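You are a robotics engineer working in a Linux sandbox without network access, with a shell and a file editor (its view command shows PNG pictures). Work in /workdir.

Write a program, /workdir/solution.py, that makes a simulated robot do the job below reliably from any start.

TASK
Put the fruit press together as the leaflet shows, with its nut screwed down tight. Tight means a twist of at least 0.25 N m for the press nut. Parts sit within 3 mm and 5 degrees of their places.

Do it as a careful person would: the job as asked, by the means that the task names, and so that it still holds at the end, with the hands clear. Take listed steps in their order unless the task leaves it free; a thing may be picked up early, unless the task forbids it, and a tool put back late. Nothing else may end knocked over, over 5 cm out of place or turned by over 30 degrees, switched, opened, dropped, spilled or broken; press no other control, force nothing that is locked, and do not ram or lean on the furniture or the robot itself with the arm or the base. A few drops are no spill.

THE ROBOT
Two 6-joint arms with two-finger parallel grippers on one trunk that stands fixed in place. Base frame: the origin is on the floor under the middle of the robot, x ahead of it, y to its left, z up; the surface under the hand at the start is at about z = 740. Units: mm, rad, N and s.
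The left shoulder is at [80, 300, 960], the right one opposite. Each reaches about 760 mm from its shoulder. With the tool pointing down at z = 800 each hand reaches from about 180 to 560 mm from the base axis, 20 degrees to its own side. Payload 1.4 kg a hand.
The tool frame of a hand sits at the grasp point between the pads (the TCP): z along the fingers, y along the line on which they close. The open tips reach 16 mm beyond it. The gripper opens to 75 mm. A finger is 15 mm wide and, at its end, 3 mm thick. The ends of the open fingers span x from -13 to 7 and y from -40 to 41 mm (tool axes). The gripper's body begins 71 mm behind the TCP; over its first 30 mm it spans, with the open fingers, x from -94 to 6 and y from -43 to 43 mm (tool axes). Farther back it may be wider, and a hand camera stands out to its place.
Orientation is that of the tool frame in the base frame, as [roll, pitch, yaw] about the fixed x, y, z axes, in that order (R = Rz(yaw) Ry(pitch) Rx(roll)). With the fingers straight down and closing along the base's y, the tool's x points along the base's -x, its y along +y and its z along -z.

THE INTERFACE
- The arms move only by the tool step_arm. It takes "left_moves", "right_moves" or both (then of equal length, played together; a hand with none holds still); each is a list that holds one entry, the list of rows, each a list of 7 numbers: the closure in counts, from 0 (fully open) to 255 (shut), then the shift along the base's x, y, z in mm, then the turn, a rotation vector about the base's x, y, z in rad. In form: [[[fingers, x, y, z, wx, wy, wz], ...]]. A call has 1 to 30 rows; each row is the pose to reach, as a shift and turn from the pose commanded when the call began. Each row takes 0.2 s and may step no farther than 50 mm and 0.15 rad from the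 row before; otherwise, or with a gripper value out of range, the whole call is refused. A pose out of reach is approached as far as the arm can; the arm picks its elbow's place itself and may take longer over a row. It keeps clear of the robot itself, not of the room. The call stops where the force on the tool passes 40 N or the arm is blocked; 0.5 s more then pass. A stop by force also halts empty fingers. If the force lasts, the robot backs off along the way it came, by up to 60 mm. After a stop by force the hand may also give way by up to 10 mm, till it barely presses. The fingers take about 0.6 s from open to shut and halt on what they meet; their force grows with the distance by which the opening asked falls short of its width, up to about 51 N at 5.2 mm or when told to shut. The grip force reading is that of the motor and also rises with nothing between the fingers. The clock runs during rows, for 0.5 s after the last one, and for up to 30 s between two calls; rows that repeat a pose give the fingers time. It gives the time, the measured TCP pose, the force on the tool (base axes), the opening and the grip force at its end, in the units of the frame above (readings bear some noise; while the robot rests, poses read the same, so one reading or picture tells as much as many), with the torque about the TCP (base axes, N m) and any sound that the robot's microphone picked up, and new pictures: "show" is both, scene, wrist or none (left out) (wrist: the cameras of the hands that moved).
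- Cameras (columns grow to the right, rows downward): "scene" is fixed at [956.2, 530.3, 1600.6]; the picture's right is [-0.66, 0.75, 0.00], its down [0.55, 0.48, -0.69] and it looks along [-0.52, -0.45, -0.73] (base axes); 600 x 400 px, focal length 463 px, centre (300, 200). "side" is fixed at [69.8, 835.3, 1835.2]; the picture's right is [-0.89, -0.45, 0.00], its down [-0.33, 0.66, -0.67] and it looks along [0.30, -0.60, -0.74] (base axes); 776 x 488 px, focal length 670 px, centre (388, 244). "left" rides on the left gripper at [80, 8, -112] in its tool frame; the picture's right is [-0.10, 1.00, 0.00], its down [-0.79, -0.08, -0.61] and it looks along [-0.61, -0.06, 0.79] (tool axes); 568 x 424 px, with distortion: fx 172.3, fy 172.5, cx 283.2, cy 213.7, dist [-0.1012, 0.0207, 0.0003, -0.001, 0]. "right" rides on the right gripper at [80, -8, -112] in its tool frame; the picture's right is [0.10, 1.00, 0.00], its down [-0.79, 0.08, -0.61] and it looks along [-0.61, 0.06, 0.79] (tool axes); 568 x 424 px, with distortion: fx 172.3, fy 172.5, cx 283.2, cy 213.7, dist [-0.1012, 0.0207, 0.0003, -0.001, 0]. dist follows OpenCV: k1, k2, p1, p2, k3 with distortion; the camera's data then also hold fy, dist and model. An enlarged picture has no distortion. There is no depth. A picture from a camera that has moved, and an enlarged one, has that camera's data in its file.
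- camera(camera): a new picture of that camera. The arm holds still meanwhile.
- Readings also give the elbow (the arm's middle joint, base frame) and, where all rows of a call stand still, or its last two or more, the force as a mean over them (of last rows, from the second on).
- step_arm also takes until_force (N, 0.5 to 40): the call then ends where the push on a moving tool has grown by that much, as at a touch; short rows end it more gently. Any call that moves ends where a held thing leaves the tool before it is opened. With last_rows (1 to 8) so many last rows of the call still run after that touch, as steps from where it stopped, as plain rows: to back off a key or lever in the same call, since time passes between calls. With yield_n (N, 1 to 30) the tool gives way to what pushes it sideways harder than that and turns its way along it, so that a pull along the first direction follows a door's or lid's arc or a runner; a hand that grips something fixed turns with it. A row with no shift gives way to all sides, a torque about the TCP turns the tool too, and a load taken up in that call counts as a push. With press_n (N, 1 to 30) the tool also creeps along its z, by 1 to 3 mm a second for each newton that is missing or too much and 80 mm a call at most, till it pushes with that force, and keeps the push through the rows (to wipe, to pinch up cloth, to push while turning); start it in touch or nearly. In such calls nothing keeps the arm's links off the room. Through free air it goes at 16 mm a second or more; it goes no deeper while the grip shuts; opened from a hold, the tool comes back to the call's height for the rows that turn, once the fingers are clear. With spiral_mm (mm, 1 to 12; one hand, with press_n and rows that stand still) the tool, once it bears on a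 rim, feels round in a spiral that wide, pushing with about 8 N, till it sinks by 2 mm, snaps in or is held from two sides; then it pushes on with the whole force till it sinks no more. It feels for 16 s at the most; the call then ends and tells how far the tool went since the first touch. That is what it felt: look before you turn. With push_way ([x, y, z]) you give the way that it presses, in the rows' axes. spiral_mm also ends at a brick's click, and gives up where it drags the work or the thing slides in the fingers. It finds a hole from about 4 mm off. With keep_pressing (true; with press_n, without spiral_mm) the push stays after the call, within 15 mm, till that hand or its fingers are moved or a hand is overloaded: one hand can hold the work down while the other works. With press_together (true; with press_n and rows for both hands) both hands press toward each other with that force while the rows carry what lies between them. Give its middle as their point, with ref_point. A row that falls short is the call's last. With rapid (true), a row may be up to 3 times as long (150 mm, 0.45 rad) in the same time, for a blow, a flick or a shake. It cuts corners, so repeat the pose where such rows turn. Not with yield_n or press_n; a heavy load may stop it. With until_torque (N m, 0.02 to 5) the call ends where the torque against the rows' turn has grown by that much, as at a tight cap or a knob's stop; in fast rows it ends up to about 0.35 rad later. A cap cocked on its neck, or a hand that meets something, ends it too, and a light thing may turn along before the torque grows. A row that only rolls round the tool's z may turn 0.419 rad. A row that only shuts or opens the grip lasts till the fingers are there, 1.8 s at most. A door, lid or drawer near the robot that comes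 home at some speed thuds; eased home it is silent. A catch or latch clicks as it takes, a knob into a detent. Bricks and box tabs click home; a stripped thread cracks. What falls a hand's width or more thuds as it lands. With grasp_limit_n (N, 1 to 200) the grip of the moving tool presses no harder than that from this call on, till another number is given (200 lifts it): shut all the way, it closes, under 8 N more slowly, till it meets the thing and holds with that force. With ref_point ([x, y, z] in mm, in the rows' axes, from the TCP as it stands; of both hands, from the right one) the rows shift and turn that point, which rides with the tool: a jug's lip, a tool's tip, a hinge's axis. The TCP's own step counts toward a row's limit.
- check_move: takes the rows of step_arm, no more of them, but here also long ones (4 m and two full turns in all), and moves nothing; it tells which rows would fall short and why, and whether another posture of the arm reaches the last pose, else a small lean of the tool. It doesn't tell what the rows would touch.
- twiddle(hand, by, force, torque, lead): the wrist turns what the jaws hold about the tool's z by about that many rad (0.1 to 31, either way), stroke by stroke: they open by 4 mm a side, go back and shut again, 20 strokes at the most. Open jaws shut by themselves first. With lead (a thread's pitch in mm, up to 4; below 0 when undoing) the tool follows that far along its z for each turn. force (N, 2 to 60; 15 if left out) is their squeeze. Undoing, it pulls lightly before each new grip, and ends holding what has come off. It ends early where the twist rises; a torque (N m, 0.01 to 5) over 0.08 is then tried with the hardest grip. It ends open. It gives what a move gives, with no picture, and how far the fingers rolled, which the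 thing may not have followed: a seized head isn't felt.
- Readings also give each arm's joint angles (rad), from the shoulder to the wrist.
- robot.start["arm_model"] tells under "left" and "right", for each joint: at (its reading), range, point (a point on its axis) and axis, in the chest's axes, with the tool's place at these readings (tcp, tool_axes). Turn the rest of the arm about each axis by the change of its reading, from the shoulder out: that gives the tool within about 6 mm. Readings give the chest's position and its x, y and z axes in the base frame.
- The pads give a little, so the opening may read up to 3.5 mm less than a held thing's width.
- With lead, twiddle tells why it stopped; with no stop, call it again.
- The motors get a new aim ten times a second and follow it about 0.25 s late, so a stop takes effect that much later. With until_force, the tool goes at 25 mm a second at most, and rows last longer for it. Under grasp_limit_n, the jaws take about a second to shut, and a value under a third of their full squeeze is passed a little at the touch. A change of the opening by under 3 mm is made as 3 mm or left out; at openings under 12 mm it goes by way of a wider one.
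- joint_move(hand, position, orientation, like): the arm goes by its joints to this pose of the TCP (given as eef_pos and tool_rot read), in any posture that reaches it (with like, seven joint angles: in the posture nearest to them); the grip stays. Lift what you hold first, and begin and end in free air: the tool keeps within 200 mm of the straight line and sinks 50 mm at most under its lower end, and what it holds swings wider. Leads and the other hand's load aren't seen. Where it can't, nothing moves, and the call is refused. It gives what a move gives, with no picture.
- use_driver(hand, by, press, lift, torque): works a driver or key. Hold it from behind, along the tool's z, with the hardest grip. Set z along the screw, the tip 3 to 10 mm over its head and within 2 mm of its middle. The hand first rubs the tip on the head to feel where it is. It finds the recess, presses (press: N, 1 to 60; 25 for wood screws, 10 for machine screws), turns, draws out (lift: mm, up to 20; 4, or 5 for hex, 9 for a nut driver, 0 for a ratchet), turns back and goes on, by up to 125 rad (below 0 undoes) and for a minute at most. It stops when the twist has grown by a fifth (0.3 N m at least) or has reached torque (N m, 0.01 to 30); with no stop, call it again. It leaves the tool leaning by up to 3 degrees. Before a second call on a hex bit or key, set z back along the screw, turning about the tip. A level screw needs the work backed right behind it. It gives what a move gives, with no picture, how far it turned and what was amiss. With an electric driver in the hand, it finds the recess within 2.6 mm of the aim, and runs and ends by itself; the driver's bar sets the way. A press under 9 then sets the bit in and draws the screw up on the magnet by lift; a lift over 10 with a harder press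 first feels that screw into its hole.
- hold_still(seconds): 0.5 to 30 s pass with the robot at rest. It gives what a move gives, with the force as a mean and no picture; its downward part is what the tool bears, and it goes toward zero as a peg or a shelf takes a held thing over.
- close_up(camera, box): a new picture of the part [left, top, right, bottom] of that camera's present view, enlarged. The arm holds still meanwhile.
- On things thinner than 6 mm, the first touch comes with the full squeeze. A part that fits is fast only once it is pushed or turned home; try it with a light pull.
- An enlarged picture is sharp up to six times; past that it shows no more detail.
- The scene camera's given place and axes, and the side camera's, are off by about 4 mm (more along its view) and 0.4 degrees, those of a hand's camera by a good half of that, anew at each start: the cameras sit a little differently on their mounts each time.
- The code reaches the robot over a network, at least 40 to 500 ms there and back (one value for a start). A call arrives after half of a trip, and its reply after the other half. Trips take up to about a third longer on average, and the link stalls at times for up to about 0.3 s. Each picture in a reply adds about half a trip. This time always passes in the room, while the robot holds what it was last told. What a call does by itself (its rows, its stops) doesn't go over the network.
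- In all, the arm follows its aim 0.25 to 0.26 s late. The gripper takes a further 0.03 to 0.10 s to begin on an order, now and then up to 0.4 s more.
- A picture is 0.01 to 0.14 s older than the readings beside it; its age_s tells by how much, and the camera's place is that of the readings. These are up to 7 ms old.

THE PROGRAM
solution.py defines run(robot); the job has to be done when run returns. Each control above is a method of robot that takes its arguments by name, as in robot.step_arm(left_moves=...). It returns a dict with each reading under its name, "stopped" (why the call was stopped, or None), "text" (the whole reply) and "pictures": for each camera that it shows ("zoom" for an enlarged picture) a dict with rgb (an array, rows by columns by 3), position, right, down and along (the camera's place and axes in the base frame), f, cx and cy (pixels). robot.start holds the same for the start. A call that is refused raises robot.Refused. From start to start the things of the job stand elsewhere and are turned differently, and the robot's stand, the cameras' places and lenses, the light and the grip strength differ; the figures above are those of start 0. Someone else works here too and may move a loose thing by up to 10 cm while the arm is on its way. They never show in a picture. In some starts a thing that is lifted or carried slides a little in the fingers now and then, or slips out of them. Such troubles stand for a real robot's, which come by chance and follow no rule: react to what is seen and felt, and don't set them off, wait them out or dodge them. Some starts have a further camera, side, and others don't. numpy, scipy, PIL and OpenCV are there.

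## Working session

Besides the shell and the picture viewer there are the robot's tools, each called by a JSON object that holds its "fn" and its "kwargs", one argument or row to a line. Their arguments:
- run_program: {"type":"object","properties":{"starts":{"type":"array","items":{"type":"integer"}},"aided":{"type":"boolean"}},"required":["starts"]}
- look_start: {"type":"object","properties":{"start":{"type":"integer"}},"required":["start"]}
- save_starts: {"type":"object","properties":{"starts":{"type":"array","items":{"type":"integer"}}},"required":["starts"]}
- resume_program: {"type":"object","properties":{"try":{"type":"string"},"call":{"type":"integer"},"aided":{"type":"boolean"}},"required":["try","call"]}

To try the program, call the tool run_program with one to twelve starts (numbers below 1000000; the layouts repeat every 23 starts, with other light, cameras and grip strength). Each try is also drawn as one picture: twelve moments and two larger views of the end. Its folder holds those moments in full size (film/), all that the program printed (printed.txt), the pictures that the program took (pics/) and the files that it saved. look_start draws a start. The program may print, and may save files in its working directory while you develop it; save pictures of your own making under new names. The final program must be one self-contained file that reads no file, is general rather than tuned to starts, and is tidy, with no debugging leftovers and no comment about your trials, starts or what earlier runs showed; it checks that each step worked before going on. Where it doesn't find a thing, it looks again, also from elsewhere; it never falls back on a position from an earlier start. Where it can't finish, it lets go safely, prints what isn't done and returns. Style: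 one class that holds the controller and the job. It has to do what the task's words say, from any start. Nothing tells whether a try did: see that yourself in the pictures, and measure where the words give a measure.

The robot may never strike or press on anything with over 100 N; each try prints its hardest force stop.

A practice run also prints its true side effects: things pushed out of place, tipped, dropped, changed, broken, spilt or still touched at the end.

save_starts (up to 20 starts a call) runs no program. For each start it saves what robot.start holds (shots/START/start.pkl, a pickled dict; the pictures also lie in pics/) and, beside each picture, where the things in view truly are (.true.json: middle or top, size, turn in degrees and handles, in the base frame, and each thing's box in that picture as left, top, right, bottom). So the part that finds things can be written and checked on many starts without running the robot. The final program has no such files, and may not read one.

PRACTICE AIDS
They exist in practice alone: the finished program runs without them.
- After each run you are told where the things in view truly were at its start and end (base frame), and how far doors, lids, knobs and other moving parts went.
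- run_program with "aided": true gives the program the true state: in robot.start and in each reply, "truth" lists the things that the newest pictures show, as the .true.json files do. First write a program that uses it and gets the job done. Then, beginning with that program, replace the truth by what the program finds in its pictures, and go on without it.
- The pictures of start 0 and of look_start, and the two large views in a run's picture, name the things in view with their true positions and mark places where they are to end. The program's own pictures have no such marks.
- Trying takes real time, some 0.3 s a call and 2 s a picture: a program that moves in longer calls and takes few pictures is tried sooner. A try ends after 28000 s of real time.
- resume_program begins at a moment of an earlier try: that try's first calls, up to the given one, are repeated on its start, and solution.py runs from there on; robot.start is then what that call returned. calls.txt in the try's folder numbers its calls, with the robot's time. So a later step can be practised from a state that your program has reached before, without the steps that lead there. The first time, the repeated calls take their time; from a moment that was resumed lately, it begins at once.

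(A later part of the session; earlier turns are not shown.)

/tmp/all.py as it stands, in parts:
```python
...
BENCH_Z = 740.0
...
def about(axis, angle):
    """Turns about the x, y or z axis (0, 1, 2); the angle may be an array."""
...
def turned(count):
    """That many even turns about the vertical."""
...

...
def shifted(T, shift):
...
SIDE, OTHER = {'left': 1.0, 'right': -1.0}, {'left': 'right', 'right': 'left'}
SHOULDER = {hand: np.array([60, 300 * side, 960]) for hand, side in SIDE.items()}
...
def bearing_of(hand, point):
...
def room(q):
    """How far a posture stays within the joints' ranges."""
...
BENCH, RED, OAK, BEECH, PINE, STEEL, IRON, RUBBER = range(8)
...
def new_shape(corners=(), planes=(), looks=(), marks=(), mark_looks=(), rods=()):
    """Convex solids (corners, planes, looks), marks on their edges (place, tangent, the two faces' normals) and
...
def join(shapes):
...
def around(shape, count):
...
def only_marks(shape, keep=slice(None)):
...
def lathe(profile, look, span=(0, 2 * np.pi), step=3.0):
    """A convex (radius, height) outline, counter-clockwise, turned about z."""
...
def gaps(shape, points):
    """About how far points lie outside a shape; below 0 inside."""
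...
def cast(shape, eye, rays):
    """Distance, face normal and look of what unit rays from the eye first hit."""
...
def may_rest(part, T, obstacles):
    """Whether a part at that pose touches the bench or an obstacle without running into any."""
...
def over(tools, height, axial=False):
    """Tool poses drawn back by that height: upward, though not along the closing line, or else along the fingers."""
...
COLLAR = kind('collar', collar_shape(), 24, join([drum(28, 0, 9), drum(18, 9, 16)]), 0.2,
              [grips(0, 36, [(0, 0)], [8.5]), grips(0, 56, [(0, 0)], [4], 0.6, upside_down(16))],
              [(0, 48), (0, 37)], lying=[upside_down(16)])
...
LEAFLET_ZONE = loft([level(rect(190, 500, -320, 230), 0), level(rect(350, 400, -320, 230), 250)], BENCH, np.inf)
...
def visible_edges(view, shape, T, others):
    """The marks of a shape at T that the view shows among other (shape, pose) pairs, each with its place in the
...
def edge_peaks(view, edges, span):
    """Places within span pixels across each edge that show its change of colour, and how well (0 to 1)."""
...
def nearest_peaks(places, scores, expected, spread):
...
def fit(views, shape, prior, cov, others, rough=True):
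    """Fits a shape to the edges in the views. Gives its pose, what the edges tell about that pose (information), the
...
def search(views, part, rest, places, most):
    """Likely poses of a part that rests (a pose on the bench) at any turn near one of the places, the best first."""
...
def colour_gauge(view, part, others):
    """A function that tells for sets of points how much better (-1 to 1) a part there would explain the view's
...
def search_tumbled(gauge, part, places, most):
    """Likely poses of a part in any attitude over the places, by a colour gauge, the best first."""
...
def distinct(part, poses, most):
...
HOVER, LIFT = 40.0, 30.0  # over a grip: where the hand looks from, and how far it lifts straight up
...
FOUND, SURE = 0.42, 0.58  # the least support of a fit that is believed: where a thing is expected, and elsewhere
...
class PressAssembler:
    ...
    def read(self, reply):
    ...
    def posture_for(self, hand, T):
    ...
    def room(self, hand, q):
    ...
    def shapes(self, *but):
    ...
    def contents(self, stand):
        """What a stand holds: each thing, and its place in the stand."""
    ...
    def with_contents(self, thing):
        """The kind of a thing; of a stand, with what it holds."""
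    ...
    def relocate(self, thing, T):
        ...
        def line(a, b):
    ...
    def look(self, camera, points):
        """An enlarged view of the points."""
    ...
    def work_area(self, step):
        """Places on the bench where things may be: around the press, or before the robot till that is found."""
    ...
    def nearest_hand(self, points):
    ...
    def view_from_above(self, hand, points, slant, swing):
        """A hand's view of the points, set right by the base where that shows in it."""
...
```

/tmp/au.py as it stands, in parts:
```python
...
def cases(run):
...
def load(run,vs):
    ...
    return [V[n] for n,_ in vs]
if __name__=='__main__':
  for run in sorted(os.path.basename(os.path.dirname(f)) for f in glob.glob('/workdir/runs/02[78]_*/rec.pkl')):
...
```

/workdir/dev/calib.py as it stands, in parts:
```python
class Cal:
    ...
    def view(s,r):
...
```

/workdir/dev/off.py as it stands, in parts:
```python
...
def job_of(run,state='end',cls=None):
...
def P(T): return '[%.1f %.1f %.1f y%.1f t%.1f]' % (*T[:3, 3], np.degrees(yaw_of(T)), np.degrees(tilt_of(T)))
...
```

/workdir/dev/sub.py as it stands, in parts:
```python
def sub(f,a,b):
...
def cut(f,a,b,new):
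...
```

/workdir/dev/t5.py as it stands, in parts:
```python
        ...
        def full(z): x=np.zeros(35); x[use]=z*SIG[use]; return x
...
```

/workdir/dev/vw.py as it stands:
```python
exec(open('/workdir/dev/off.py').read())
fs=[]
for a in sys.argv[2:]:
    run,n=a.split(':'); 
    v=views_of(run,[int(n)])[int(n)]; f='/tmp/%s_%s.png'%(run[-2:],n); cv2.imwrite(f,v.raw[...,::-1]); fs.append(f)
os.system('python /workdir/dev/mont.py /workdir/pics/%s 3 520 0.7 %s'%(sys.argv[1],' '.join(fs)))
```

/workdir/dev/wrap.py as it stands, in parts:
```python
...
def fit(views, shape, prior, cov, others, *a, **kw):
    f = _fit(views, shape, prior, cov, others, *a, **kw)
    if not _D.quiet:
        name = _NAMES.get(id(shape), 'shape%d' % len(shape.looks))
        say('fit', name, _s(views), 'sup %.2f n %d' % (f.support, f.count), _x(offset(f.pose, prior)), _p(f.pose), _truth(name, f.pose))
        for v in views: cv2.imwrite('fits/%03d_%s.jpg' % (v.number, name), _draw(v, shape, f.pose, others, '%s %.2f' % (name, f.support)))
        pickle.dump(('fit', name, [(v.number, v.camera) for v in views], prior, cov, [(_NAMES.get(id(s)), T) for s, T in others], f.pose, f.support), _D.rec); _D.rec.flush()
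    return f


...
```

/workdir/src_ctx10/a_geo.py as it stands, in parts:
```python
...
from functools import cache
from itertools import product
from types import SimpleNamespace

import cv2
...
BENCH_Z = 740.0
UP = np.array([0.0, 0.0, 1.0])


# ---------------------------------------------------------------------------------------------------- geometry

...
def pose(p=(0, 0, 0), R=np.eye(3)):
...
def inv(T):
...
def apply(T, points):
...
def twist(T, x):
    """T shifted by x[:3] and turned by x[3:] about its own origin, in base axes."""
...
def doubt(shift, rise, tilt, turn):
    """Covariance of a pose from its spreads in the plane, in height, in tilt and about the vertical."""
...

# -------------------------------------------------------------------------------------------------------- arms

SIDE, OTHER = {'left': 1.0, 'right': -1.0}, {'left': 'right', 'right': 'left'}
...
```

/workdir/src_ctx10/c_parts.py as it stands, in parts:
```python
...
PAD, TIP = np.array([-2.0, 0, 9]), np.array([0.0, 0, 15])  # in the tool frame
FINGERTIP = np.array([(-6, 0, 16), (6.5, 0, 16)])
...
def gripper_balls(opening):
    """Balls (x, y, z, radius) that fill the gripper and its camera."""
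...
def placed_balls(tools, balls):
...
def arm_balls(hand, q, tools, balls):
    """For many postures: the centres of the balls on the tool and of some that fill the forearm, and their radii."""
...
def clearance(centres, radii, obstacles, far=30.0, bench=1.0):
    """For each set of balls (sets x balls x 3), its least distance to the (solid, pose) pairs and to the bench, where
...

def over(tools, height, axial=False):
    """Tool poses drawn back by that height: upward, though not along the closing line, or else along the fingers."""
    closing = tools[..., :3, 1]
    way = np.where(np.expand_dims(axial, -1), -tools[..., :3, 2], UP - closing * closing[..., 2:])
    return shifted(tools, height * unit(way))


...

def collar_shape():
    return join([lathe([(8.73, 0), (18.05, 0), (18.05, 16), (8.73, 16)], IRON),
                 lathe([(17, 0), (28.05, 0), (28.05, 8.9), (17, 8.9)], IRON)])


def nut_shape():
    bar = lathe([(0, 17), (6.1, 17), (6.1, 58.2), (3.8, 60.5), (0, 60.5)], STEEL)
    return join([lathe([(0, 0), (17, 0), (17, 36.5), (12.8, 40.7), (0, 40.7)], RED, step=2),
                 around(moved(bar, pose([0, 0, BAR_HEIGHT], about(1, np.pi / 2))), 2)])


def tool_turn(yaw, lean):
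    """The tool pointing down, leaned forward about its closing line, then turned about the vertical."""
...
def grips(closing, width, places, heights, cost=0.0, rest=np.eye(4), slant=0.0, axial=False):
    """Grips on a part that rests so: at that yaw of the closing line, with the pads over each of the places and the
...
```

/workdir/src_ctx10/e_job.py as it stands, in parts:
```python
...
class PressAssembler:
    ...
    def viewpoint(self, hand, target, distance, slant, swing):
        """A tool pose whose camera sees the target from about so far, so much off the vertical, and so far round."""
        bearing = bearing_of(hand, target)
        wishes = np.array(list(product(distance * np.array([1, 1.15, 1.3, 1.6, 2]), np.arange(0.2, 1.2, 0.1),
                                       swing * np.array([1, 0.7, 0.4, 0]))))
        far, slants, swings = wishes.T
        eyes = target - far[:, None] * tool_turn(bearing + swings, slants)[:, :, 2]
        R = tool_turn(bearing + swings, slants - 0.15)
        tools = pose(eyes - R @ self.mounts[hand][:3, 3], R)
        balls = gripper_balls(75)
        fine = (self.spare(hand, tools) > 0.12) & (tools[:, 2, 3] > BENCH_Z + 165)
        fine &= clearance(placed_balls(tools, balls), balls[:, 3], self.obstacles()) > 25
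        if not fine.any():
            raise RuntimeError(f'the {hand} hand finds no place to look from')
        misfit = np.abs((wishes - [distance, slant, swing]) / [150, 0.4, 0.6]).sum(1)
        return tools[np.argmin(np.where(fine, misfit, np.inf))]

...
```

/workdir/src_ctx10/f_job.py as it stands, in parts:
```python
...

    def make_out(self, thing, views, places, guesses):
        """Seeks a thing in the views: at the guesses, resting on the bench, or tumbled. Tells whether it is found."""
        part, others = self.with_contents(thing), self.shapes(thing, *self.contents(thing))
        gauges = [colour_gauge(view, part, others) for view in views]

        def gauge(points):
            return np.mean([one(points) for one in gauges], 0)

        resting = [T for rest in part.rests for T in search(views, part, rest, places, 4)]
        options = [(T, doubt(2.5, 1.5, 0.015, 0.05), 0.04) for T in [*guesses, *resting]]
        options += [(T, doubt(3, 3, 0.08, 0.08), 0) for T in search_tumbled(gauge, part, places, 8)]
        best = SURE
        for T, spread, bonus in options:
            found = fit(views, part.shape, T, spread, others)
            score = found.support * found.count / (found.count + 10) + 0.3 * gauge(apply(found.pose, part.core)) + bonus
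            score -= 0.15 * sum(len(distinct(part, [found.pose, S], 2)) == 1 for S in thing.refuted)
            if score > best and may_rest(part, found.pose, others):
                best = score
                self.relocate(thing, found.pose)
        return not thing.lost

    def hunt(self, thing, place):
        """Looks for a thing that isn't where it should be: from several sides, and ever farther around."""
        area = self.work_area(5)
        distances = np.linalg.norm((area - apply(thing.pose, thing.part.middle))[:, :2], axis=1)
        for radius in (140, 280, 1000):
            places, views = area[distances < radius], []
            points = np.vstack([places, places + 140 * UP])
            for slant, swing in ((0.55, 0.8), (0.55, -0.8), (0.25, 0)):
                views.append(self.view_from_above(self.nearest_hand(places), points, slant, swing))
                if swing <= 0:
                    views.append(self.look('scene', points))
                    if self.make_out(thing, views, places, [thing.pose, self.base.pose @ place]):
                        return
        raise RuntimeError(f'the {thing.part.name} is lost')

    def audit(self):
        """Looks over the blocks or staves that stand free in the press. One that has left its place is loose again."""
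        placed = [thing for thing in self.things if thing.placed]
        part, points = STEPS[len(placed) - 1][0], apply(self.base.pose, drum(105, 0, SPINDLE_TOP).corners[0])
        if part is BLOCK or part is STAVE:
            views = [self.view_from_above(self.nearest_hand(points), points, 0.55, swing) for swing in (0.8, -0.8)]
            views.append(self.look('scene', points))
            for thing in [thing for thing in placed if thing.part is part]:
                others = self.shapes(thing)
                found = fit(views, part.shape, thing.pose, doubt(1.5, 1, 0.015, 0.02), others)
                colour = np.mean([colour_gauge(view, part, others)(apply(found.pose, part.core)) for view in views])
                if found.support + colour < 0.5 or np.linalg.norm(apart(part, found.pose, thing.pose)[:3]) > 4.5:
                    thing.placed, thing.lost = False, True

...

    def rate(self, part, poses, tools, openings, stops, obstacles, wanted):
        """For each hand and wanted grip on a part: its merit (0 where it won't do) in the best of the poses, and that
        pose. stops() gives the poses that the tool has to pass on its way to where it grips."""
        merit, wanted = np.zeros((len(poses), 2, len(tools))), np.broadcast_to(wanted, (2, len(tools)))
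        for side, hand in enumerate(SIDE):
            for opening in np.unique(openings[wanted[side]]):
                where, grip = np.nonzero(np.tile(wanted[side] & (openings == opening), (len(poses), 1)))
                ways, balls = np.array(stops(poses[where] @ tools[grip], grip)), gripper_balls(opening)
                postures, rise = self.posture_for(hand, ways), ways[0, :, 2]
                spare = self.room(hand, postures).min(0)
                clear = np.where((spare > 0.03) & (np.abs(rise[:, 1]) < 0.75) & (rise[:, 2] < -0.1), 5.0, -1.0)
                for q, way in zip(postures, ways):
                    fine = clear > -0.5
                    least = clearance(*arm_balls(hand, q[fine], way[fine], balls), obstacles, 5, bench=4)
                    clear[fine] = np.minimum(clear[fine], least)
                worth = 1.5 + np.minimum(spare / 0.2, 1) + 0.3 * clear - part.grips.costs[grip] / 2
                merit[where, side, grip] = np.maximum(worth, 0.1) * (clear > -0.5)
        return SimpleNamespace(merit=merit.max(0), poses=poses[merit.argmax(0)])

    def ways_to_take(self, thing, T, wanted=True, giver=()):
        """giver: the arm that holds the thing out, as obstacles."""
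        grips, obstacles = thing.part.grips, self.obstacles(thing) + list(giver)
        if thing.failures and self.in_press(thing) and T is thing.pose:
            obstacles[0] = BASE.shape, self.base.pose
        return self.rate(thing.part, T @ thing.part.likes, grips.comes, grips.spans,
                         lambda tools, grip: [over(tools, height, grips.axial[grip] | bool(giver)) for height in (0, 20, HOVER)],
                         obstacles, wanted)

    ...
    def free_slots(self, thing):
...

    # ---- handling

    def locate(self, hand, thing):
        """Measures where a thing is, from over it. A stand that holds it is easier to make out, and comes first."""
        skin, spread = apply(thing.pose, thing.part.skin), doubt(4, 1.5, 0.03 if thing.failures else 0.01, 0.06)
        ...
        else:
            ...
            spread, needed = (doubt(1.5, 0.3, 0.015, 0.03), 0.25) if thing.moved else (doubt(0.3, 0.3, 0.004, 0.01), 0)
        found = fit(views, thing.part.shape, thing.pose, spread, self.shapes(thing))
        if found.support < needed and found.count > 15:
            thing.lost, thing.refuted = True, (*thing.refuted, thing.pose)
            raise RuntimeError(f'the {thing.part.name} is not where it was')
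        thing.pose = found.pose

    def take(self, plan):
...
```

View /workdir/pics/m027.png

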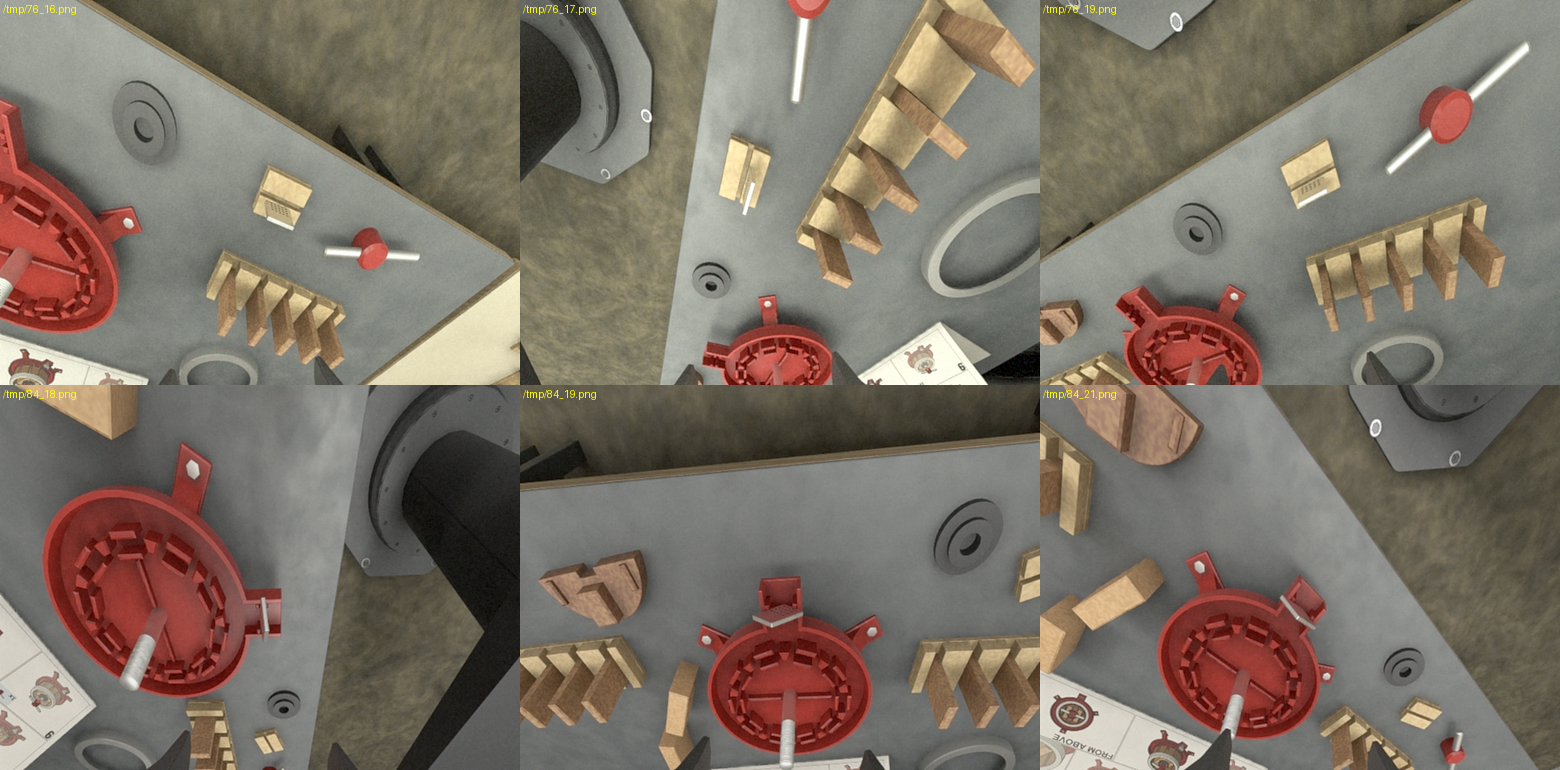

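```bash
cd /workdir; cat dev/sub.py; cat > /tmp/e1.py <<'X'
exec(open('/workdir/dev/sub.py').read())
cut('f_job.py', "    def make_out(self", "    def audit(self", '''    def make_out(self, thing, views, places, guesses):
        """Seeks a thing in the views: at the guesses, resting on the bench, or tumbled. Tells whether it is found."""
        part, others = self.with_contents(thing), self.shapes(thing, *self.contents(thing))
        gauges = [colour_gauge(view, part, others) for view in views]

        def gauge(points):
            return np.mean([one(points) for one in gauges], 0)

        def judged(T, spread, bonus=0.0):
            found = fit(views, part.shape, T, centred(spread, T[:3, :3] @ part.middle), others)
            score = found.support * found.count / (found.count + 10) + 0.3 * gauge(apply(found.pose, part.core)) + bonus
            score -= 0.06 * sum(len(distinct(part, [found.pose, S], 2)) == 1 for S in thing.refuted)
            return score - 0.3 * (not may_rest(part, found.pose, others)), found.pose

        resting = [T for rest in part.rests for T in search(views, part, rest, places, 4)]
        options = [judged(T, doubt(2.5, 1.5, 0.015, 0.05), 0.04) for T in [*guesses, *resting]]
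        options += [judged(T, doubt(7, 3, 0.1, 0.1)) for T in guesses]
        options += [judged(T, doubt(3, 3, 0.08, 0.08)) for T in search_tumbled(gauge, part, places, 8)]
        # The likeliest poses may be the true one tilted or turned over.
        for T in distinct(part, [T for _, T in sorted(options, key=first, reverse=True)], 2):
            overturned = T @ pose(part.middle, HALF_TURNS) @ pose(-part.middle)
            options += [judged(S, doubt(2, 2, 0.2, 0.2)) for S in distinct(part, overturned, 4)]
        score, T = max(options, key=first)
        if score > SURE and may_rest(part, T, others):
            self.relocate(thing, T)
        return not thing.lost

    def hunt(self, thing, place):
        """Looks for a thing that isn't where it should be: from several sides, and ever farther around."""
        area = self.work_area(5)
        area = area[gaps(LEAFLET_ZONE, apply(inv(self.base.pose), area + UP)) > -15]
        distances = np.linalg.norm((area - apply(thing.pose, thing.part.middle))[:, :2], axis=1)
        for radius in (140, 280, 1000):
            places, views = area[distances <= max(radius, distances.min() + 50)], []
            points = np.vstack([places, places + 140 * UP])
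            for slant, swing in ((0.55, 0.8), (0.55, -0.8), (0.25, 0)):
                views.append(self.view_from_above(self.nearest_hand(places), points, slant, swing))
                if swing <= 0:
                    views.append(self.look('scene', points))
                    if self.make_out(thing, views, places, [thing.pose, self.base.pose @ place, *self.free_slots(thing)]):
                        return
        raise RuntimeError(f'the {thing.part.name} is lost')

''')
sub('a_geo.py', '''# -------------------------------------------------------------------------------------------------------- arms
''', '''def centred(cov, point):
    """The covariance of a pose whose doubt is given at a point that lies so far off its origin."""
    lever = np.eye(6)
    lever[:3, 3:] = np.cross(np.eye(3), point)
    return lever @ cov @ lever.T


# -------------------------------------------------------------------------------------------------------- arms
''')
sub('a_geo.py', "UP = np.array([0.0, 0.0, 1.0])\n", "UP = np.array([0.0, 0.0, 1.0])\nHALF_TURNS = np.array([np.diag(signs) for signs in ((1, 1, 1), (1, -1, -1), (-1, 1, -1), (-1, -1, 1))])  # and none\nfirst = itemgetter(0)\n")
sub('a_geo.py', "from itertools import product\n", "from itertools import product\nfrom operator import itemgetter\n")
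X
python /tmp/e1.py; grep -n "first" src/*.py | cut -c1-140
python - <<'X'
exec(open('/workdir/dev/off.py').read())
# check of centred: a turn about the point must leave the point in place
p=np.array([10.,20,30]); C=centred(doubt(1e-3,1e-3,0.1,0.1),p); x=np.linalg.cholesky(C+1e-12*np.eye(6))@np.random.randn(6)*0.1
print(x, apply(twist(np.eye(4),x),p)-p)
X
```

```text
def sub(f,a,b):
    f='/workdir/'+f; s=open(f).read(); assert s.count(a)==1,(f,a,s.count(a)); open(f,'w').write(s.replace(a,b))
def cut(f,a,b,new):
    "replace from the start of a up to (not including) b"
    f='/workdir/'+f; s=open(f).read(); assert s.count(a)==1,(f,a,s.count(a)); i=s.index(a); j=s.index(b,i+1) if b else len(s); open(f,'w').write(s[:i]+new+s[j:])
src/b_solid.py:134:    """Distance, face normal and look of what unit rays from the eye first hit."""
src/d_vision.py:30:def first_hits(view, rays, shapes):
src/d_vision.py:31:    """Distance, face normal and look of what the view's rays meet first: the bench, an arm or a (shape, pose) pair."""
src/d_vision.py:61:    reach, normal, look = first_hits(view, unit(aim), [(shape, T)] + others)
src/d_vision.py:179:    """Likely poses of a part that rests (a pose on the bench) at any turn near one of the places, the best first."""
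src/d_vision.py:208:    reach, _, look = first_hits(view, unit(level((flat - view.centre) / view.f, 1)) @ view.camera[:3, :3].T, others)
src/d_vision.py:225:    """Likely poses of a part in any attitude over the places, by a colour gauge, the best first."""
src/e_job.py:126:        for first in range(0, len(aims), 30):
src/e_job.py:127:            rows = [[arm.closure, *offset(T, arm.aim).tolist()] for T in aims[first:first + 30]]
src/e_job.py:131:            arm.aim = aims[first:first + 30][-1]
src/f_job.py:172:            first = self.best_plan(thing, takes, self.ways_to_leave(thing, [T], shifts, takes.merit > 0))
src/f_job.py:173:            if first.merit > merit:
src/f_job.py:174:                T, wanted, giver = self.base.pose @ first.end, leaves.merit > 0, ()
src/f_job.py:176:                    tool = T @ grips.holds[first.grip]
src/f_job.py:177:                    giver = arm_obstacles(first.hand, self.posture_for(first.hand, tool), tool, grips.widths[first.grip] + 
src/f_job.py:178:                    wanted[first.side] = wanted[:, (grips.comes != grips.holds).any((1, 2))] = False
src/f_job.py:181:                    (first.hand, T @ grips.holds[first.grip]), (onward.hand, onward.start @ onward.come))]
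src/f_job.py:183:                    best, merit = first, min(first.merit, onward.merit)
src/f_job.py:210:        """A plan to bring one of the loose things to the first of the places, such that the other places find things
src/f_job.py:211:        too. A thing that has given trouble goes first."""
src/f_job.py:227:        """Measures where a thing is, from over it. A stand that holds it is easier to make out, and comes first."""
src/f_job.py:273:        arm.held, arm.first_hold, arm.width, arm.plan, thing.lost = thing, arm.hold, arm.opening, plan, False
src/f_job.py:291:        lever[:3, 3:] = np.cross(arm.first_hold[:3, 3] - PAD, np.eye(3))
src/f_job.py:292:        arm.hold, best = arm.first_hold, FOUND
src/f_job.py:295:            found = fit(views, thing.part.shape, T @ arm.first_hold, spread @ spread.T, self.shapes(thing))
src/f_job.py:511:        """Brings a part to its place in the first open step of the leaflet, and sees that it sits there."""Traceback (most recent call last):
  File "/tmp/e1.py", line 2, in <module>
    cut('f_job.py', "    def make_out(self", "    def audit(self", '''    def make_out(self, thing, views, places, guesses):
    ~~~^^^^^^^^^^^^^^^^^^^^^^^^^^^^^^^^^^^^^^^^^^^^^^^^^^^^^^^^^^^^^^^^^^^^^^^^^^^^^^^^^^^^^^^^^^^^^^^^^^^^^^^^^^^^^^^^^^^^^
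            """Seeks a thing in the views: at the guesses, resting on the bench, or tumbled. Tells whether it is found."""
            ^^^^^^^^^^^^^^^^^^^^^^^^^^^^^^^^^^^^^^^^^^^^^^^^^^^^^^^^^^^^^^^^^^^^^^^^^^^^^^^^^^^^^^^^^^^^^^^^^^^^^^^^^^^^^^
    ...<40 lines>...
    
    
    ''')
    ^^^^
  File "<string>", line 5, in cut
FileNotFoundError: [Errno 2] No such file or directory: '/workdir/f_job.py'
Traceback (most recent call last):
  File "<stdin>", line 3, in <module>
NameError: name 'centred' is not defined
```

```bash
cd /workdir; sed -i "s/cut('f_job.py'/cut('src\/f_job.py'/; s/sub('a_geo.py'/sub('src\/a_geo.py'/g; s/key=first/key=by_score/g; s/first = itemgetter/by_score = itemgetter/; /area = area\[gaps(LEAFLET/d" /tmp/e1.py; python /tmp/e1.py
python - <<'X'
exec(open('/workdir/dev/off.py').read())
p=np.array([10.,20,30]); C=centred(doubt(1e-3,1e-3,0.1,0.1),p); x=np.linalg.cholesky(C+1e-12*np.eye(6))@np.random.randn(6)*0.1
print(x, apply(twist(np.eye(4),x),p)-p)
X
cat > dev/mo.py <<'X'
# replay make_out records: python dev/mo.py RUN PARTNAME k0 k1 ...   (k = index among that part's records); draws the result
exec(open('/workdir/dev/au.py').read().split("if __name__")[0])
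run,name=sys.argv[1:3]; ks=list(map(int,sys.argv[3:]))
def draw(view, shape, T, others):
    im = (255 * (view.rgb / 255) ** 0.7).astype(np.uint8); E = visible_edges(view, shape, T, others)
    if len(E.uv):
        for uv, w, g in zip(E.uv, E.way, nearest_peaks(*edge_peaks(view, E, 4), np.zeros(len(E.uv)), 1.2)[1]):
            t = w[::-1] * [1, -1]
            cv2.line(im, tuple(np.rint((uv - t) * 16).astype(int)), tuple(np.rint((uv + t) * 16).astype(int)), (0, 255, 255) if g > .4 else (255, 0, 255), 1, cv2.LINE_AA, 4)
    return im[..., ::-1]
k=-1
for job,thing,vs,places,guesses in cases(run):
    if not thing.part.name.startswith(name): continue
    k+=1
    if k not in ks: continue
    views=load(run,vs); t=time.time()
    r=job.make_out(thing,views,places,list(guesses)[:2]+job.free_slots(thing))
    f=fit(views,thing.part.shape,thing.pose,doubt(1,1,.01,.01),job.shapes(thing),False)
    print(run,k,[n for n,_ in vs],r,P(thing.pose),'sup %.2f n %d'%(f.support,f.count),'%.0fs'%(time.time()-t),flush=True)
    for v in views[:2]: cv2.imwrite('/tmp/mo_%s_%s%d_%d.png'%(run[-2:],name,k,v.number),draw(v,thing.part.shape,thing.pose,job.shapes(thing)))
X
(python dev/mo.py 030_start70 nut 0 1 2 3 5 9; python dev/mo.py 030_start76 str 0 1 ) & (python dev/mo.py 030_start82 col 0 1 2 5; python dev/mo.py 030_start84 str 0 1; python dev/mo.py 030_start69 nut 1 2; python dev/mo.py 030_start69 hoo 0); wait
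```

```text
[-0.11 -0.09  0.09 -0.    0.    0.  ] [-0. -0. -0.]
030_start82 0 [179, 180, 181] False [459.5 -12.0 740.0 y20.7 t4.8] sup 0.07 n 61 3s
030_start82 1 [179, 180, 181, 182, 183] False [459.5 -12.0 740.0 y20.7 t4.8] sup 0.12 n 76 5s
030_start70 0 [151, 152, 153] True [413.9 249.5 756.4 y109.9 t86.8] sup 0.70 n 440 9s
030_start82 2 [184, 185, 186] False [459.5 -12.0 740.0 y20.7 t4.8] sup 0.10 n 54 4s
030_start82 5 [193, 194, 195] False [391.6 230.5 759.0 y-180.0 t179.3] sup 0.38 n 445 4s
030_start84 0 [18, 19, 20] False [392.9 -52.6 740.0 y0.3 t0.3] sup 0.00 n 0 3s
030_start70 1 [151, 152, 153, 154, 155] True [414.0 250.1 756.1 y-69.8 t87.0] sup 0.69 n 744 13s
030_start84 1 [18, 19, 20, 21, 22] False [392.9 -52.6 740.0 y0.3 t0.3] sup 0.00 n 0 4s
030_start69 1 [285, 286, 287] False [533.8 -20.8 740.0 y117.5 t7.4] sup 0.00 n 0 6s
030_start70 2 [156, 157, 158] True [414.3 250.0 756.2 y-70.1 t86.5] sup 0.71 n 434 14s
030_start69 2 [285, 286, 287, 288, 289] False [533.8 -20.8 740.0 y117.5 t7.4] sup 0.00 n 0 10s
030_start69 0 [265, 266, 267] False [659.7 342.5 740.0 y-159.1 t0.0] sup 0.07 n 525 3s
030_start70 3 [156, 157, 158, 159, 160] True [414.4 250.1 756.0 y110.1 t86.7] sup 0.73 n 727 23s
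030_start70 5 [165, 166, 167] True [414.1 250.1 756.9 y110.8 t86.9] sup 0.68 n 459 8s
030_start70 9 [175, 176, 177] True [414.6 250.2 756.7 y109.2 t86.8] sup 0.78 n 464 24s
030_start76 0 [16, 17, 18] True [427.4 200.2 760.0 y2.1 t4.7] sup 0.56 n 235 3s
030_start76 1 [16, 17, 18, 19, 20] True [435.7 196.2 761.8 y-178.4 t19.1] sup 0.48 n 409 5s
```

```bash
cd /workdir; python dev/vw.py m028.png 030_start82:193 030_start82:194 030_start69:285 030_start69:286 >/dev/null; python dev/mont.py pics/m028.png 3 520 1 /tmp/mo_76_str0_16.png /tmp/mo_76_str0_17.png /tmp/mo_82_col5_193.png /tmp/mo_82_col5_194.png /tmp/69_285.png /tmp/69_286.png; grep -E "make_out col" runs/030_start82/log.txt | head -6 | cut -c1-200
```

```text
1337.2  1900    make_out collar (v179 v180 v181) False [459.5 -12.0 740.0 y20.7 t4.8] truth [([393.0, 232.0, 752.0], -144.0, 165)]
1344.3  1916    make_out collar (v179 v180 v181 v182 v183) False [459.5 -12.0 740.0 y20.7 t4.8] truth [([393.0, 232.0, 752.0], -144.0, 165)]
1358.1  1933    make_out collar (v184 v185 v186) False [459.5 -12.0 740.0 y20.7 t4.8] truth [([393.0, 232.0, 752.0], -144.0, 165)]
1366.1  1946    make_out collar (v184 v185 v186 v187 v188) False [459.5 -11.9 740.0 y20.7 t4.8] truth [([393.0, 232.0, 752.0], -144.0, 165)]
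1381.9  1970    make_out collar (v189 v190 v191) True [391.7 230.4 759.0 y0.0 t179.3] truth [([393.0, 232.0, 752.0], -144.0, 165)]
1416.4  2007    make_out collar (v193 v194 v195) False [391.6 230.5 759.0 y-180.0 t179.3] truth [([393.0, 232.0, 752.0], -144.0, 165)]
```

View /workdir/pics/m028.png

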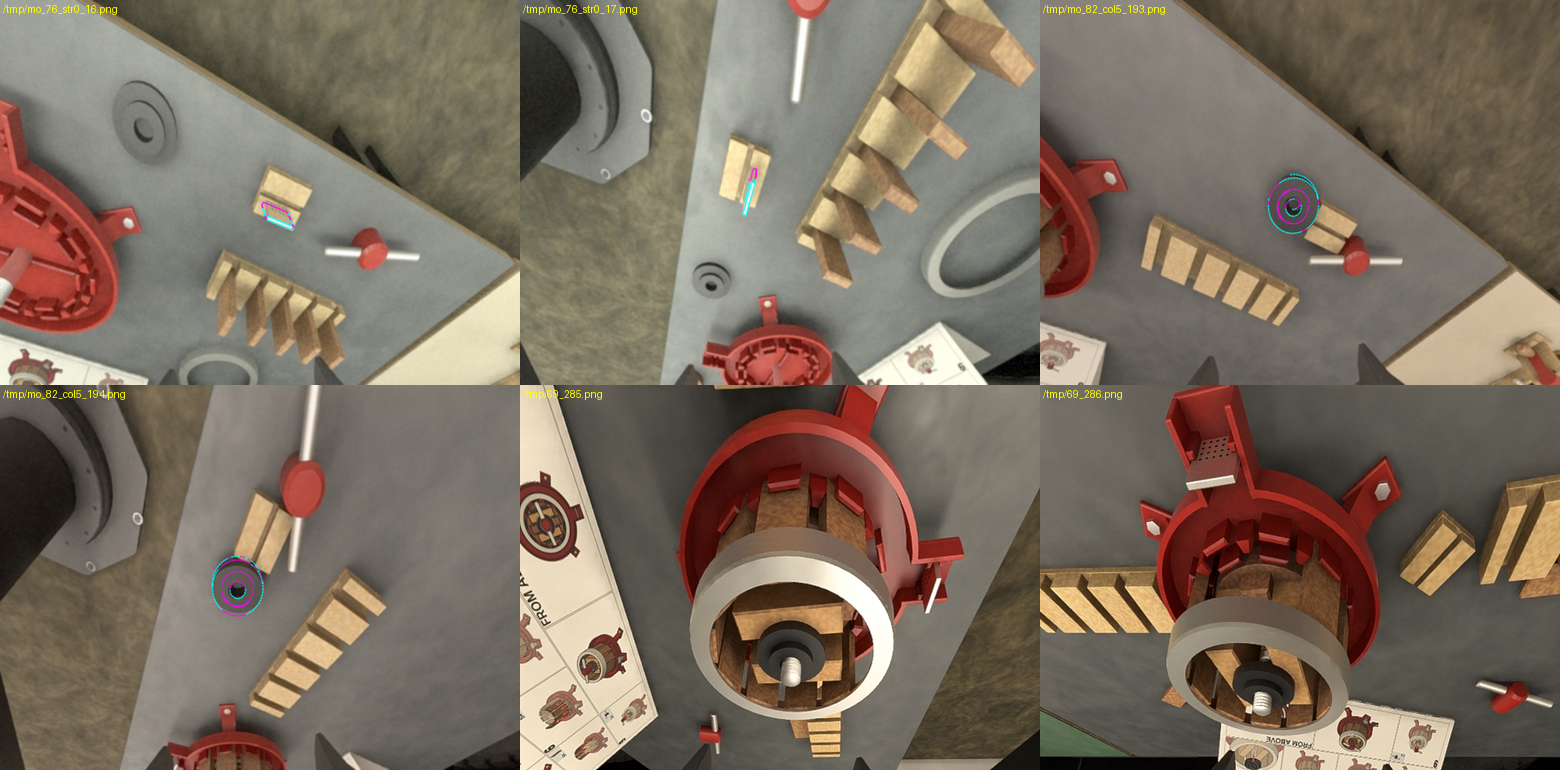

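```bash
cd /workdir; cat > /tmp/e2.py <<'X'
exec(open('/workdir/dev/sub.py').read())
cut('src/c_parts.py', "def collar_shape():", "def nut_shape():", '''def collar_shape():
    rings = join([lathe([(8.73, 0), (18.05, 0), (18.05, 16), (8.73, 16)], IRON),
                  lathe([(17, 0), (28.05, 0), (28.05, 8.9), (17, 8.9)], IRON)])
    seam = (np.abs(np.hypot(*rings.marks[:, 0, :2].T) - 17.5) < 1) & (rings.marks[:, 0, 2] < 10)
    return join([new_shape(rings.corners, rings.planes, rings.looks, rods=rings.rods), only_marks(rings, ~seam)])


''')
X
python /tmp/e2.py; python dev/mo.py 030_start82 col 2 3 4 5 6 &  python dev/mo.py 030_start70 col 0 1; wait
```

```text
030_start70 0 [137, 138, 139] True [515.0 112.5 762.9 y91.9 t147.7] sup 0.67 n 252 3s
030_start82 2 [184, 185, 186] False [459.5 -12.0 740.0 y20.7 t4.8] sup 0.10 n 54 4s
030_start70 1 [141, 142, 143] True [515.0 112.3 763.0 y43.3 t147.1] sup 0.67 n 249 3s
030_start82 3 [184, 185, 186, 187, 188] False [459.5 -11.9 740.0 y20.7 t4.8] sup 0.14 n 68 6s
030_start82 4 [189, 190, 191] True [391.1 230.3 759.3 y-0.0 t178.7] sup 0.68 n 284 4s
030_start82 5 [193, 194, 195] True [391.2 231.2 759.2 y-179.8 t178.0] sup 0.57 n 303 3s
030_start82 6 [193, 194, 195, 196, 197] True [391.3 231.0 759.5 y-179.2 t177.2] sup 0.58 n 510 5s
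```

```bash
cd /workdir; cat > /tmp/t1.py <<'X'
exec(open('/workdir/dev/au.py').read().split("if __name__")[0])
k=-1
for job,thing,vs,places,guesses in cases('030_start82'):
    if thing.part is not COLLAR: continue
    k+=1
    if k!=5: continue
    views=load('030_start82',vs); others=job.shapes(thing)
    T0=pose([391.2,231.2,759.2],about(0,np.pi))
    for az in range(0,360,45):
        T=twist(T0,np.r_[0,0,0,0.26*about(2,np.radians(az))[:,0]])
        f=fit(views,COLLAR.shape,T,doubt(2,2,.05,.05),others)
        print(az,P(f.pose),f.pose[:3,2],'%.2f %d'%(f.support,f.count),may_rest(COLLAR,f.pose,others))
    for s in (0.1,0.15,0.2,0.3):
        f=fit(views,COLLAR.shape,T0,doubt(2,2,s,s),others); print(s,P(f.pose),f.pose[:3,2],'%.2f %d'%(f.support,f.count))
X
python /tmp/t1.py
```

```text
0 [391.3 229.8 760.3 y1.0 t164.3] [-0.07  0.26 -0.96] 0.68 259 False
45 [391.3 229.8 760.3 y-0.2 t164.5] [-0.09  0.25 -0.96] 0.68 266 False
90 [391.3 229.8 760.4 y-0.8 t165.8] [-0.1   0.23 -0.97] 0.68 275 False
135 [391.7 231.2 759.3 y-0.6 t173.5] [-0.11  0.03 -0.99] 0.54 297 False
180 [391.5 231.6 759.1 y-0.5 t175.9] [-0.06 -0.04 -1.  ] 0.50 311 True
225 [391.2 231.3 758.7 y-0.2 t178.4] [ 0.03  0.   -1.  ] 0.51 309 False
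270 [391.2 229.8 760.4 y1.2 t167.6] [-0.03  0.21 -0.98] 0.66 268 False
315 [391.3 229.8 760.3 y1.7 t165.3] [-0.04  0.25 -0.97] 0.68 258 False
0.1 [391.3 229.8 760.3 y0.6 t164.7] [-0.07  0.25 -0.96] 0.68 261
0.15 [391.3 229.8 760.3 y1.3 t164.3] [-0.07  0.26 -0.96] 0.68 260
0.2 [391.3 229.9 760.3 y0.2 t164.2] [-0.07  0.26 -0.96] 0.68 259
0.3 [391.3 229.9 760.3 y1.2 t164.1] [-0.08  0.26 -0.96] 0.69 256
```

```bash
cd /workdir; cat > /tmp/e3.py <<'X'
exec(open('/workdir/dev/sub.py').read())
sub('src/f_job.py', '''        found = fit(views, thing.part.shape, thing.pose, spread, self.shapes(thing))
        if found.support < needed and''', '''        found = fit(views, thing.part.shape, thing.pose, spread, self.shapes(thing))
        if thing.failures and needed == FOUND and found.support < SURE:
            spread = centred(doubt(4, 2, 0.12, 0.12), thing.pose[:3, :3] @ thing.part.middle)
            tilted = fit(views, thing.part.shape, thing.pose, spread, self.shapes(thing))
            found = tilted if tilted.support > found.support + 0.1 else found
        if found.support < needed and''')
cut('src/f_job.py', "    def hunt(self", "    def audit(self", '''    def hunt(self, thing, place):
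        """Looks for a thing that isn't where it should be: from several sides, ever farther around, then all over."""
        area = self.work_area(5)
        distances = np.linalg.norm((area - apply(thing.pose, thing.part.middle))[:, :2], axis=1)
        sides = apply(inv(self.base.pose), area)[:, 1]
        for zone in (distances < distances.min() + 140, distances < distances.min() + 280, sides > 0, sides < 0):
            places, views = area[zone], []
            points = np.vstack([places, places + 140 * UP])
            for slant, swing in ((0.55, 0.8), (0.55, -0.8), (0.25, 0)):
                views.append(self.view_from_above(self.nearest_hand(places), points, slant, swing))
                if swing <= 0:
                    views.append(self.look('scene', points))
                    if self.make_out(thing, views, places, [thing.pose, self.base.pose @ place, *self.free_slots(thing)]):
                        return
        raise RuntimeError(f'the {thing.part.name} is lost')

''')
X
python /tmp/e3.py; grep -h -B12 "no place to look" runs/030_start74/log.txt | grep -E "hunt|make_out|TROUBLE" | head -5 | cut -c1-200;  grep -h -B12 "no place to look" runs/030_start80/log.txt | grep -E "hunt|make_out|TROUBLE" | head -5 | cut -c1-200
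```

```text
1466.9  2051    make_out collar (v191 v192 v193 v194 v195) False [380.3 369.1 740.0 y39.4 t11.6] truth [([44.0, 350.0, 8.0], 99.0, 0)]
1482.1  2074    make_out collar (v196 v197 v198) False [380.3 369.1 740.0 y39.4 t11.6] truth [([44.0, 350.0, 8.0], 99.0, 0)]
1490.7  2097    make_out collar (v196 v197 v198 v199 v200) False [380.3 369.1 740.0 y39.4 t11.6] truth [([44.0, 350.0, 8.0], 99.0, 0)]
1490.7  2097    TROUBLE the left hand finds no place to look from
1516.4  2130    make_out collar (v201 v202 v203 v204 v205) False [380.3 369.1 740.0 y39.4 t11.6] truth [([44.0, 350.0, 8.0], 99.0, 0)]
  90.0   186   hunt strainer[139.6 393.3 748.0 y26.4 t0.0] [-115.4 0.0 45.0 y0.0 t0.0]
  98.9   203    make_out strainer (v15 v16 v17) False [139.5 393.3 748.0 y26.4 t0.0] truth []
 104.4   215    make_out strainer (v15 v16 v17 v18 v19) False [139.6 393.3 748.0 y26.4 t0.0] truth []
 104.4   215    TROUBLE the left hand finds no place to look from
```

```bash
cd /workdir; cat > /tmp/e4.py <<'X'
exec(open('/workdir/dev/sub.py').read())
sub('src/e_job.py', "np.array([1, 1.15, 1.3, 1.6, 2]), np.arange(0.2, 1.2, 0.1),", "np.array([1, 1.15, 1.3, 1.6, 2, 0.7]), np.arange(0.2, 1.2, 0.1),")
X
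python /tmp/e4.py; cat > /tmp/t2.py <<'X'
exec(open('/workdir/dev/off.py').read())
for run in ('030_start74','030_start80'):
    job=job_of(run,'00'); area=job.work_area(5); bad=[]
    for c in job.work_area(60):
        d=np.linalg.norm((area-c)[:,:2],axis=1)
        for r in (140,280):
            places=area[d<r]; points=np.vstack([places,places+140*UP]); hand=job.nearest_hand(places)
            for sl,sw in ((0.55,0.8),(0.55,-0.8),(0.25,0)):
                try: job.viewpoint(hand,points.mean(0),250+0.3*np.ptp(points,axis=0).max(),sl,sw)
                except RuntimeError: bad.append((tuple(c[:2].round()),r)); break
    print(run,len(bad),bad)
X
python /tmp/t2.py
```

```text
030_start74 0 []
030_start80 0 []
```

```bash
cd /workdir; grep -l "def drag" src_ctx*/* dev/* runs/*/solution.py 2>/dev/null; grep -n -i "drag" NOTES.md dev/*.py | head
```

```text
dev/wrap.py:122:for _n in 'park calibrate learn_fingers survey travel do_step choose take put examine_hold lower jiggle leave hunt free_hands audit drag unload tighten strain crank choose_crank'.split(): _wrap(_n)
```

```bash
cd /workdir; cat > /tmp/e5.py <<'X'
exec(open('/workdir/dev/sub.py').read())
cut('src/f_job.py', "    def rate(self", "    def ways_to_take(self", '''    def ease(self, hand, ways, opening, obstacles):
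        """How easily a hand passes each of many ways (stops x ways x tool pose); 0 where it can't."""
        postures, rise, balls = self.posture_for(hand, ways), ways[0, :, 2], gripper_balls(opening)
        spare = self.room(hand, postures).min(0)
        clear = np.where((spare > 0.03) & (np.abs(rise[:, 1]) < 0.75) & (rise[:, 2] < -0.1), 5.0, -1.0)
        for q, way in zip(postures, ways):
            fine = clear > -0.5
            clear[fine] = np.minimum(clear[fine], clearance(*arm_balls(hand, q[fine], way[fine], balls), obstacles, 5, 4))
        return (1.5 + np.minimum(spare / 0.2, 1) + 0.3 * clear) * (clear > -0.5)

    def rate(self, part, poses, tools, openings, stops, obstacles, wanted):
        """For each hand and wanted grip on a part: its merit (0 where it won't do) in the best of the poses, and that
        pose. stops() gives the poses that the tool has to pass on its way to where it grips."""
        merit, wanted = np.zeros((len(poses), 2, len(tools))), np.broadcast_to(wanted, (2, len(tools)))
        for side, hand in enumerate(SIDE):
            for opening in np.unique(openings[wanted[side]]):
                where, grip = np.nonzero(np.tile(wanted[side] & (openings == opening), (len(poses), 1)))
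                ease = self.ease(hand, np.array(stops(poses[where] @ tools[grip], grip)), opening, obstacles)
                merit[where, side, grip] = np.maximum(ease - part.grips.costs[grip] / 2, 0.1) * (ease > 0)
        return SimpleNamespace(merit=merit.max(0), poses=poses[merit.argmax(0)])

''')
sub('src/c_parts.py', '''def over(tools, height''', '''def strokes(part, T):
    """Straight pushes on a part that lies at T: where the fingertip touches it, its way, and the poses into which the
    part slides with each 10 mm of it, for as long as the fingertip doesn't slip off."""
    middle = apply(T, part.middle)
    for R, aside in product(turned(16)[:, :3, :3], np.linspace(-0.8, 0.8, 7) * part.size):
        way, eye = R[:, 0], middle + R @ [-200, aside, 0]
        (reach,), (normal,), _ = cast(part.solid, apply(inv(T), eye), way[None] @ T[:3, :3])
        poses = [T]
        while len(poses) < 10 and poses[-1][:3, :3] @ normal @ way < -0.72:
            tip = eye + (reach + 10 * len(poses) - 10) * way
            lever = tip - apply(poses[-1], part.middle)
            turn = 10 * np.cross(lever, way)[2] / (0.55 * part.size ** 2 + lever @ lever)
            poses.append(pose(tip + 10 * way, about(2, turn)) @ pose(-tip) @ poses[-1])
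        if len(poses) > 3:
            yield eye + reach * way, way, np.array(poses)


def over(tools, height''')
sub('src/f_job.py', '''    # ---- handling
''', '''    def shoves(self, thing):
        """Ways to push a thing over the bench: their merit, the hand, its poses at either end, and the thing's last."""
        part, obstacles = thing.part, self.obstacles(thing)
        for touch, way, poses in strokes(part, thing.pose):
            clear = clearance(placed_balls(poses, part.skin) + UP, np.zeros(len(part.skin)), obstacles, bench=100)
            hindered = np.cumsum(clear < min(clear[0] - 2, 4))
            ends = [k for k in range(3, len(poses), 2) if not hindered[k] and clear[k] > 4]
            for hand in SIDE if ends else ():
                yaws, leans = np.meshgrid(bearing_of(hand, touch) + np.linspace(-0.8, 0.8, 5), np.linspace(0, 0.9, 7))
                R = tool_turn(yaws.ravel(), leans.ravel())
                tips = (touch - 14 * way) * [1, 1, 0] + max(touch[2] - 7, BENCH_Z + 1.2) * UP
                starts = pose(tips - R @ TIP - ((FINGERTIP - TIP) @ R[:, 2].T).min(0)[:, None] * UP, R)
                coming = self.ease(hand, np.array([starts, over(starts, HOVER)]), 0, self.obstacles())
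                for k in ends if coming.any() else ():
                    way_on = shifted(starts, np.linspace(0, 10 * k + 10, 4)[1:, None, None] * way)
                    ease = np.minimum(coming, self.ease(hand, way_on, 0, obstacles))
                    if ease.any():
                        yield ease.max(), hand, starts[ease.argmax()], way_on[-1, ease.argmax()], poses[k]

    # ---- handling
''')
X
python /tmp/e5.py
cat > dev/sh.py <<'X'
# offline look at shoves for the recorded 'no pick' cases
exec(open('/workdir/dev/au.py').read().split("if __name__")[0])
def case(run,name,k):
    c=[c for c in cases(run) if c[1].part.name.startswith(name)]
    job,thing=c[k][:2]; thing.lost=False; thing.moved=True
    return job,thing
if __name__=='__main__':
  for run,name,k in [('73','blo',-1),('76','blo',-1),('77','blo',-1),('78','blo',-1),('80','blo',-1),('69','sta',20),('78','str',-1),('74','str',-1),('75','hal',-1),('82','sta',-1),('84','sta',-1)][int(sys.argv[1])::2]:
    job,thing=case('030_start'+run,name,k); t=time.time()
    S=list(job.shoves(thing)); t1=time.time()-t
    m=[job.ways_to_take(thing,s[-1]).merit for s in S]
    print(run,name,P(thing.pose),'now %.1f'%job.ways_to_take(thing,thing.pose).merit.sum(),len(S),'shoves, good',sum(x.any() for x in m),'best sum %.0f'%max([x.sum() for x in m]+[0]),'%.1fs %.1fs'%(t1,time.time()-t-t1),flush=True)
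X
python dev/sh.py 0 & python dev/sh.py 1; wait
```

```text
76 blo [650.5 184.3 751.6 y31.5 t90.1] now 0.0 17 shoves, good 0 best sum 0 0.2s 0.8s
73 blo [666.4 -168.1 751.2 y99.9 t89.6] now 0.0 33 shoves, good 8 best sum 88 0.4s 1.6s
77 blo [779.4 -132.8 751.9 y6.1 t90.4] now 0.0 0 shoves, good 0 best sum 0 0.2s 0.0s
78 blo [681.7 -149.4 751.9 y35.5 t89.8] now 0.0 24 shoves, good 4 best sum 53 0.3s 0.9s
80 blo [738.3 205.1 750.0 y-21.9 t89.1] now 0.0 0 shoves, good 0 best sum 0 0.1s 0.0s
69 sta [729.2 -330.3 744.8 y-57.0 t90.5] now 0.0 0 shoves, good 0 best sum 0 0.1s 0.0s
74 str [463.0 245.4 751.8 y1.7 t104.2] now 0.0 0 shoves, good 0 best sum 0 0.0s 0.0s
78 str [381.0 -2.0 741.4 y-13.1 t87.0] now 0.0 59 shoves, good 24 best sum 217 0.9s 1.4s
82 sta [583.6 -124.2 815.1 y126.9 t137.0] now 0.0 4 shoves, good 0 best sum 0 0.1s 0.3s
75 hal [515.9 -245.8 796.4 y-7.7 t90.4] now 0.0 31 shoves, good 13 best sum 912 0.3s 0.8s
84 sta [483.8 111.8 743.9 y-12.1 t90.8] now 0.0 0 shoves, good 0 best sum 0 0.1s 0.0s
```

```bash
cd /workdir; cat > dev/top.py <<'X'
def top(job,thing,extra=(),title=''):
    im=np.full((620,1100,3),255,np.uint8)
    def px(p): return np.c_[550-p[:,1],900-p[:,0]].round().astype(np.int32)[:, :]
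    for t in job.things:
        for c in t.part.solid.corners: cv2.polylines(im,[cv2.convexHull(px(apply(t.pose,c)))],True,(0,0,255) if t is thing else (90,90,90),2 if t is thing else 1)
    for T in extra:
        for c in thing.part.solid.corners: cv2.polylines(im,[cv2.convexHull(px(apply(T,c)))],True,(0,180,0),1)
    for h in SIDE:
        for r in (600,650,700): cv2.circle(im,tuple(px(SHOULDER[h][None])[0].tolist()),r,(255,150,0),1)
    cv2.putText(im,title,(5,30),0,1,(0,0,0),2)
    return im
X
cat > /tmp/t3.py <<'X'
exec(open('/workdir/dev/sh.py').read().split("if __name__")[0]); exec(open('/workdir/dev/top.py').read())
ims=[]
for run,name,k in [('73','blo',-1),('76','blo',-1),('77','blo',-1),('78','blo',-1),('80','blo',-1),('69','sta',20)]:
    job,thing=case('030_start'+run,name,k); S=list(job.shoves(thing))
    ims.append(top(job,thing,[s[-1] for s in S][::3],run))
cv2.imwrite('/workdir/pics/m029.png',cv2.resize(np.vstack([np.hstack(ims[i:i+2]) for i in (0,2,4)]),None,fx=.68,fy=.68,interpolation=cv2.INTER_AREA))
X
python /tmp/t3.py
```

```text
Traceback (most recent call last):
  File "/tmp/t3.py", line 1, in <module>
    exec(open('/workdir/dev/sh.py').read().split("if __name__")[0]); exec(open('/workdir/dev/top.py').read())
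    ~~~~^^^^^^^^^^^^^^^^^^^^^^^^^^^^^^^^^^^^^^^^^^^^^^^^^^^^^^^^^^^
  File "<string>", line 2
    exec(open('/workdir/dev/au.py').read().split("
                                                 ^
SyntaxError: unterminated string literal (detected at line 2)
```

View /workdir/pics/m029.png

```text
The path /workdir/pics/m029.png does not exist. Please provide a valid path.
```

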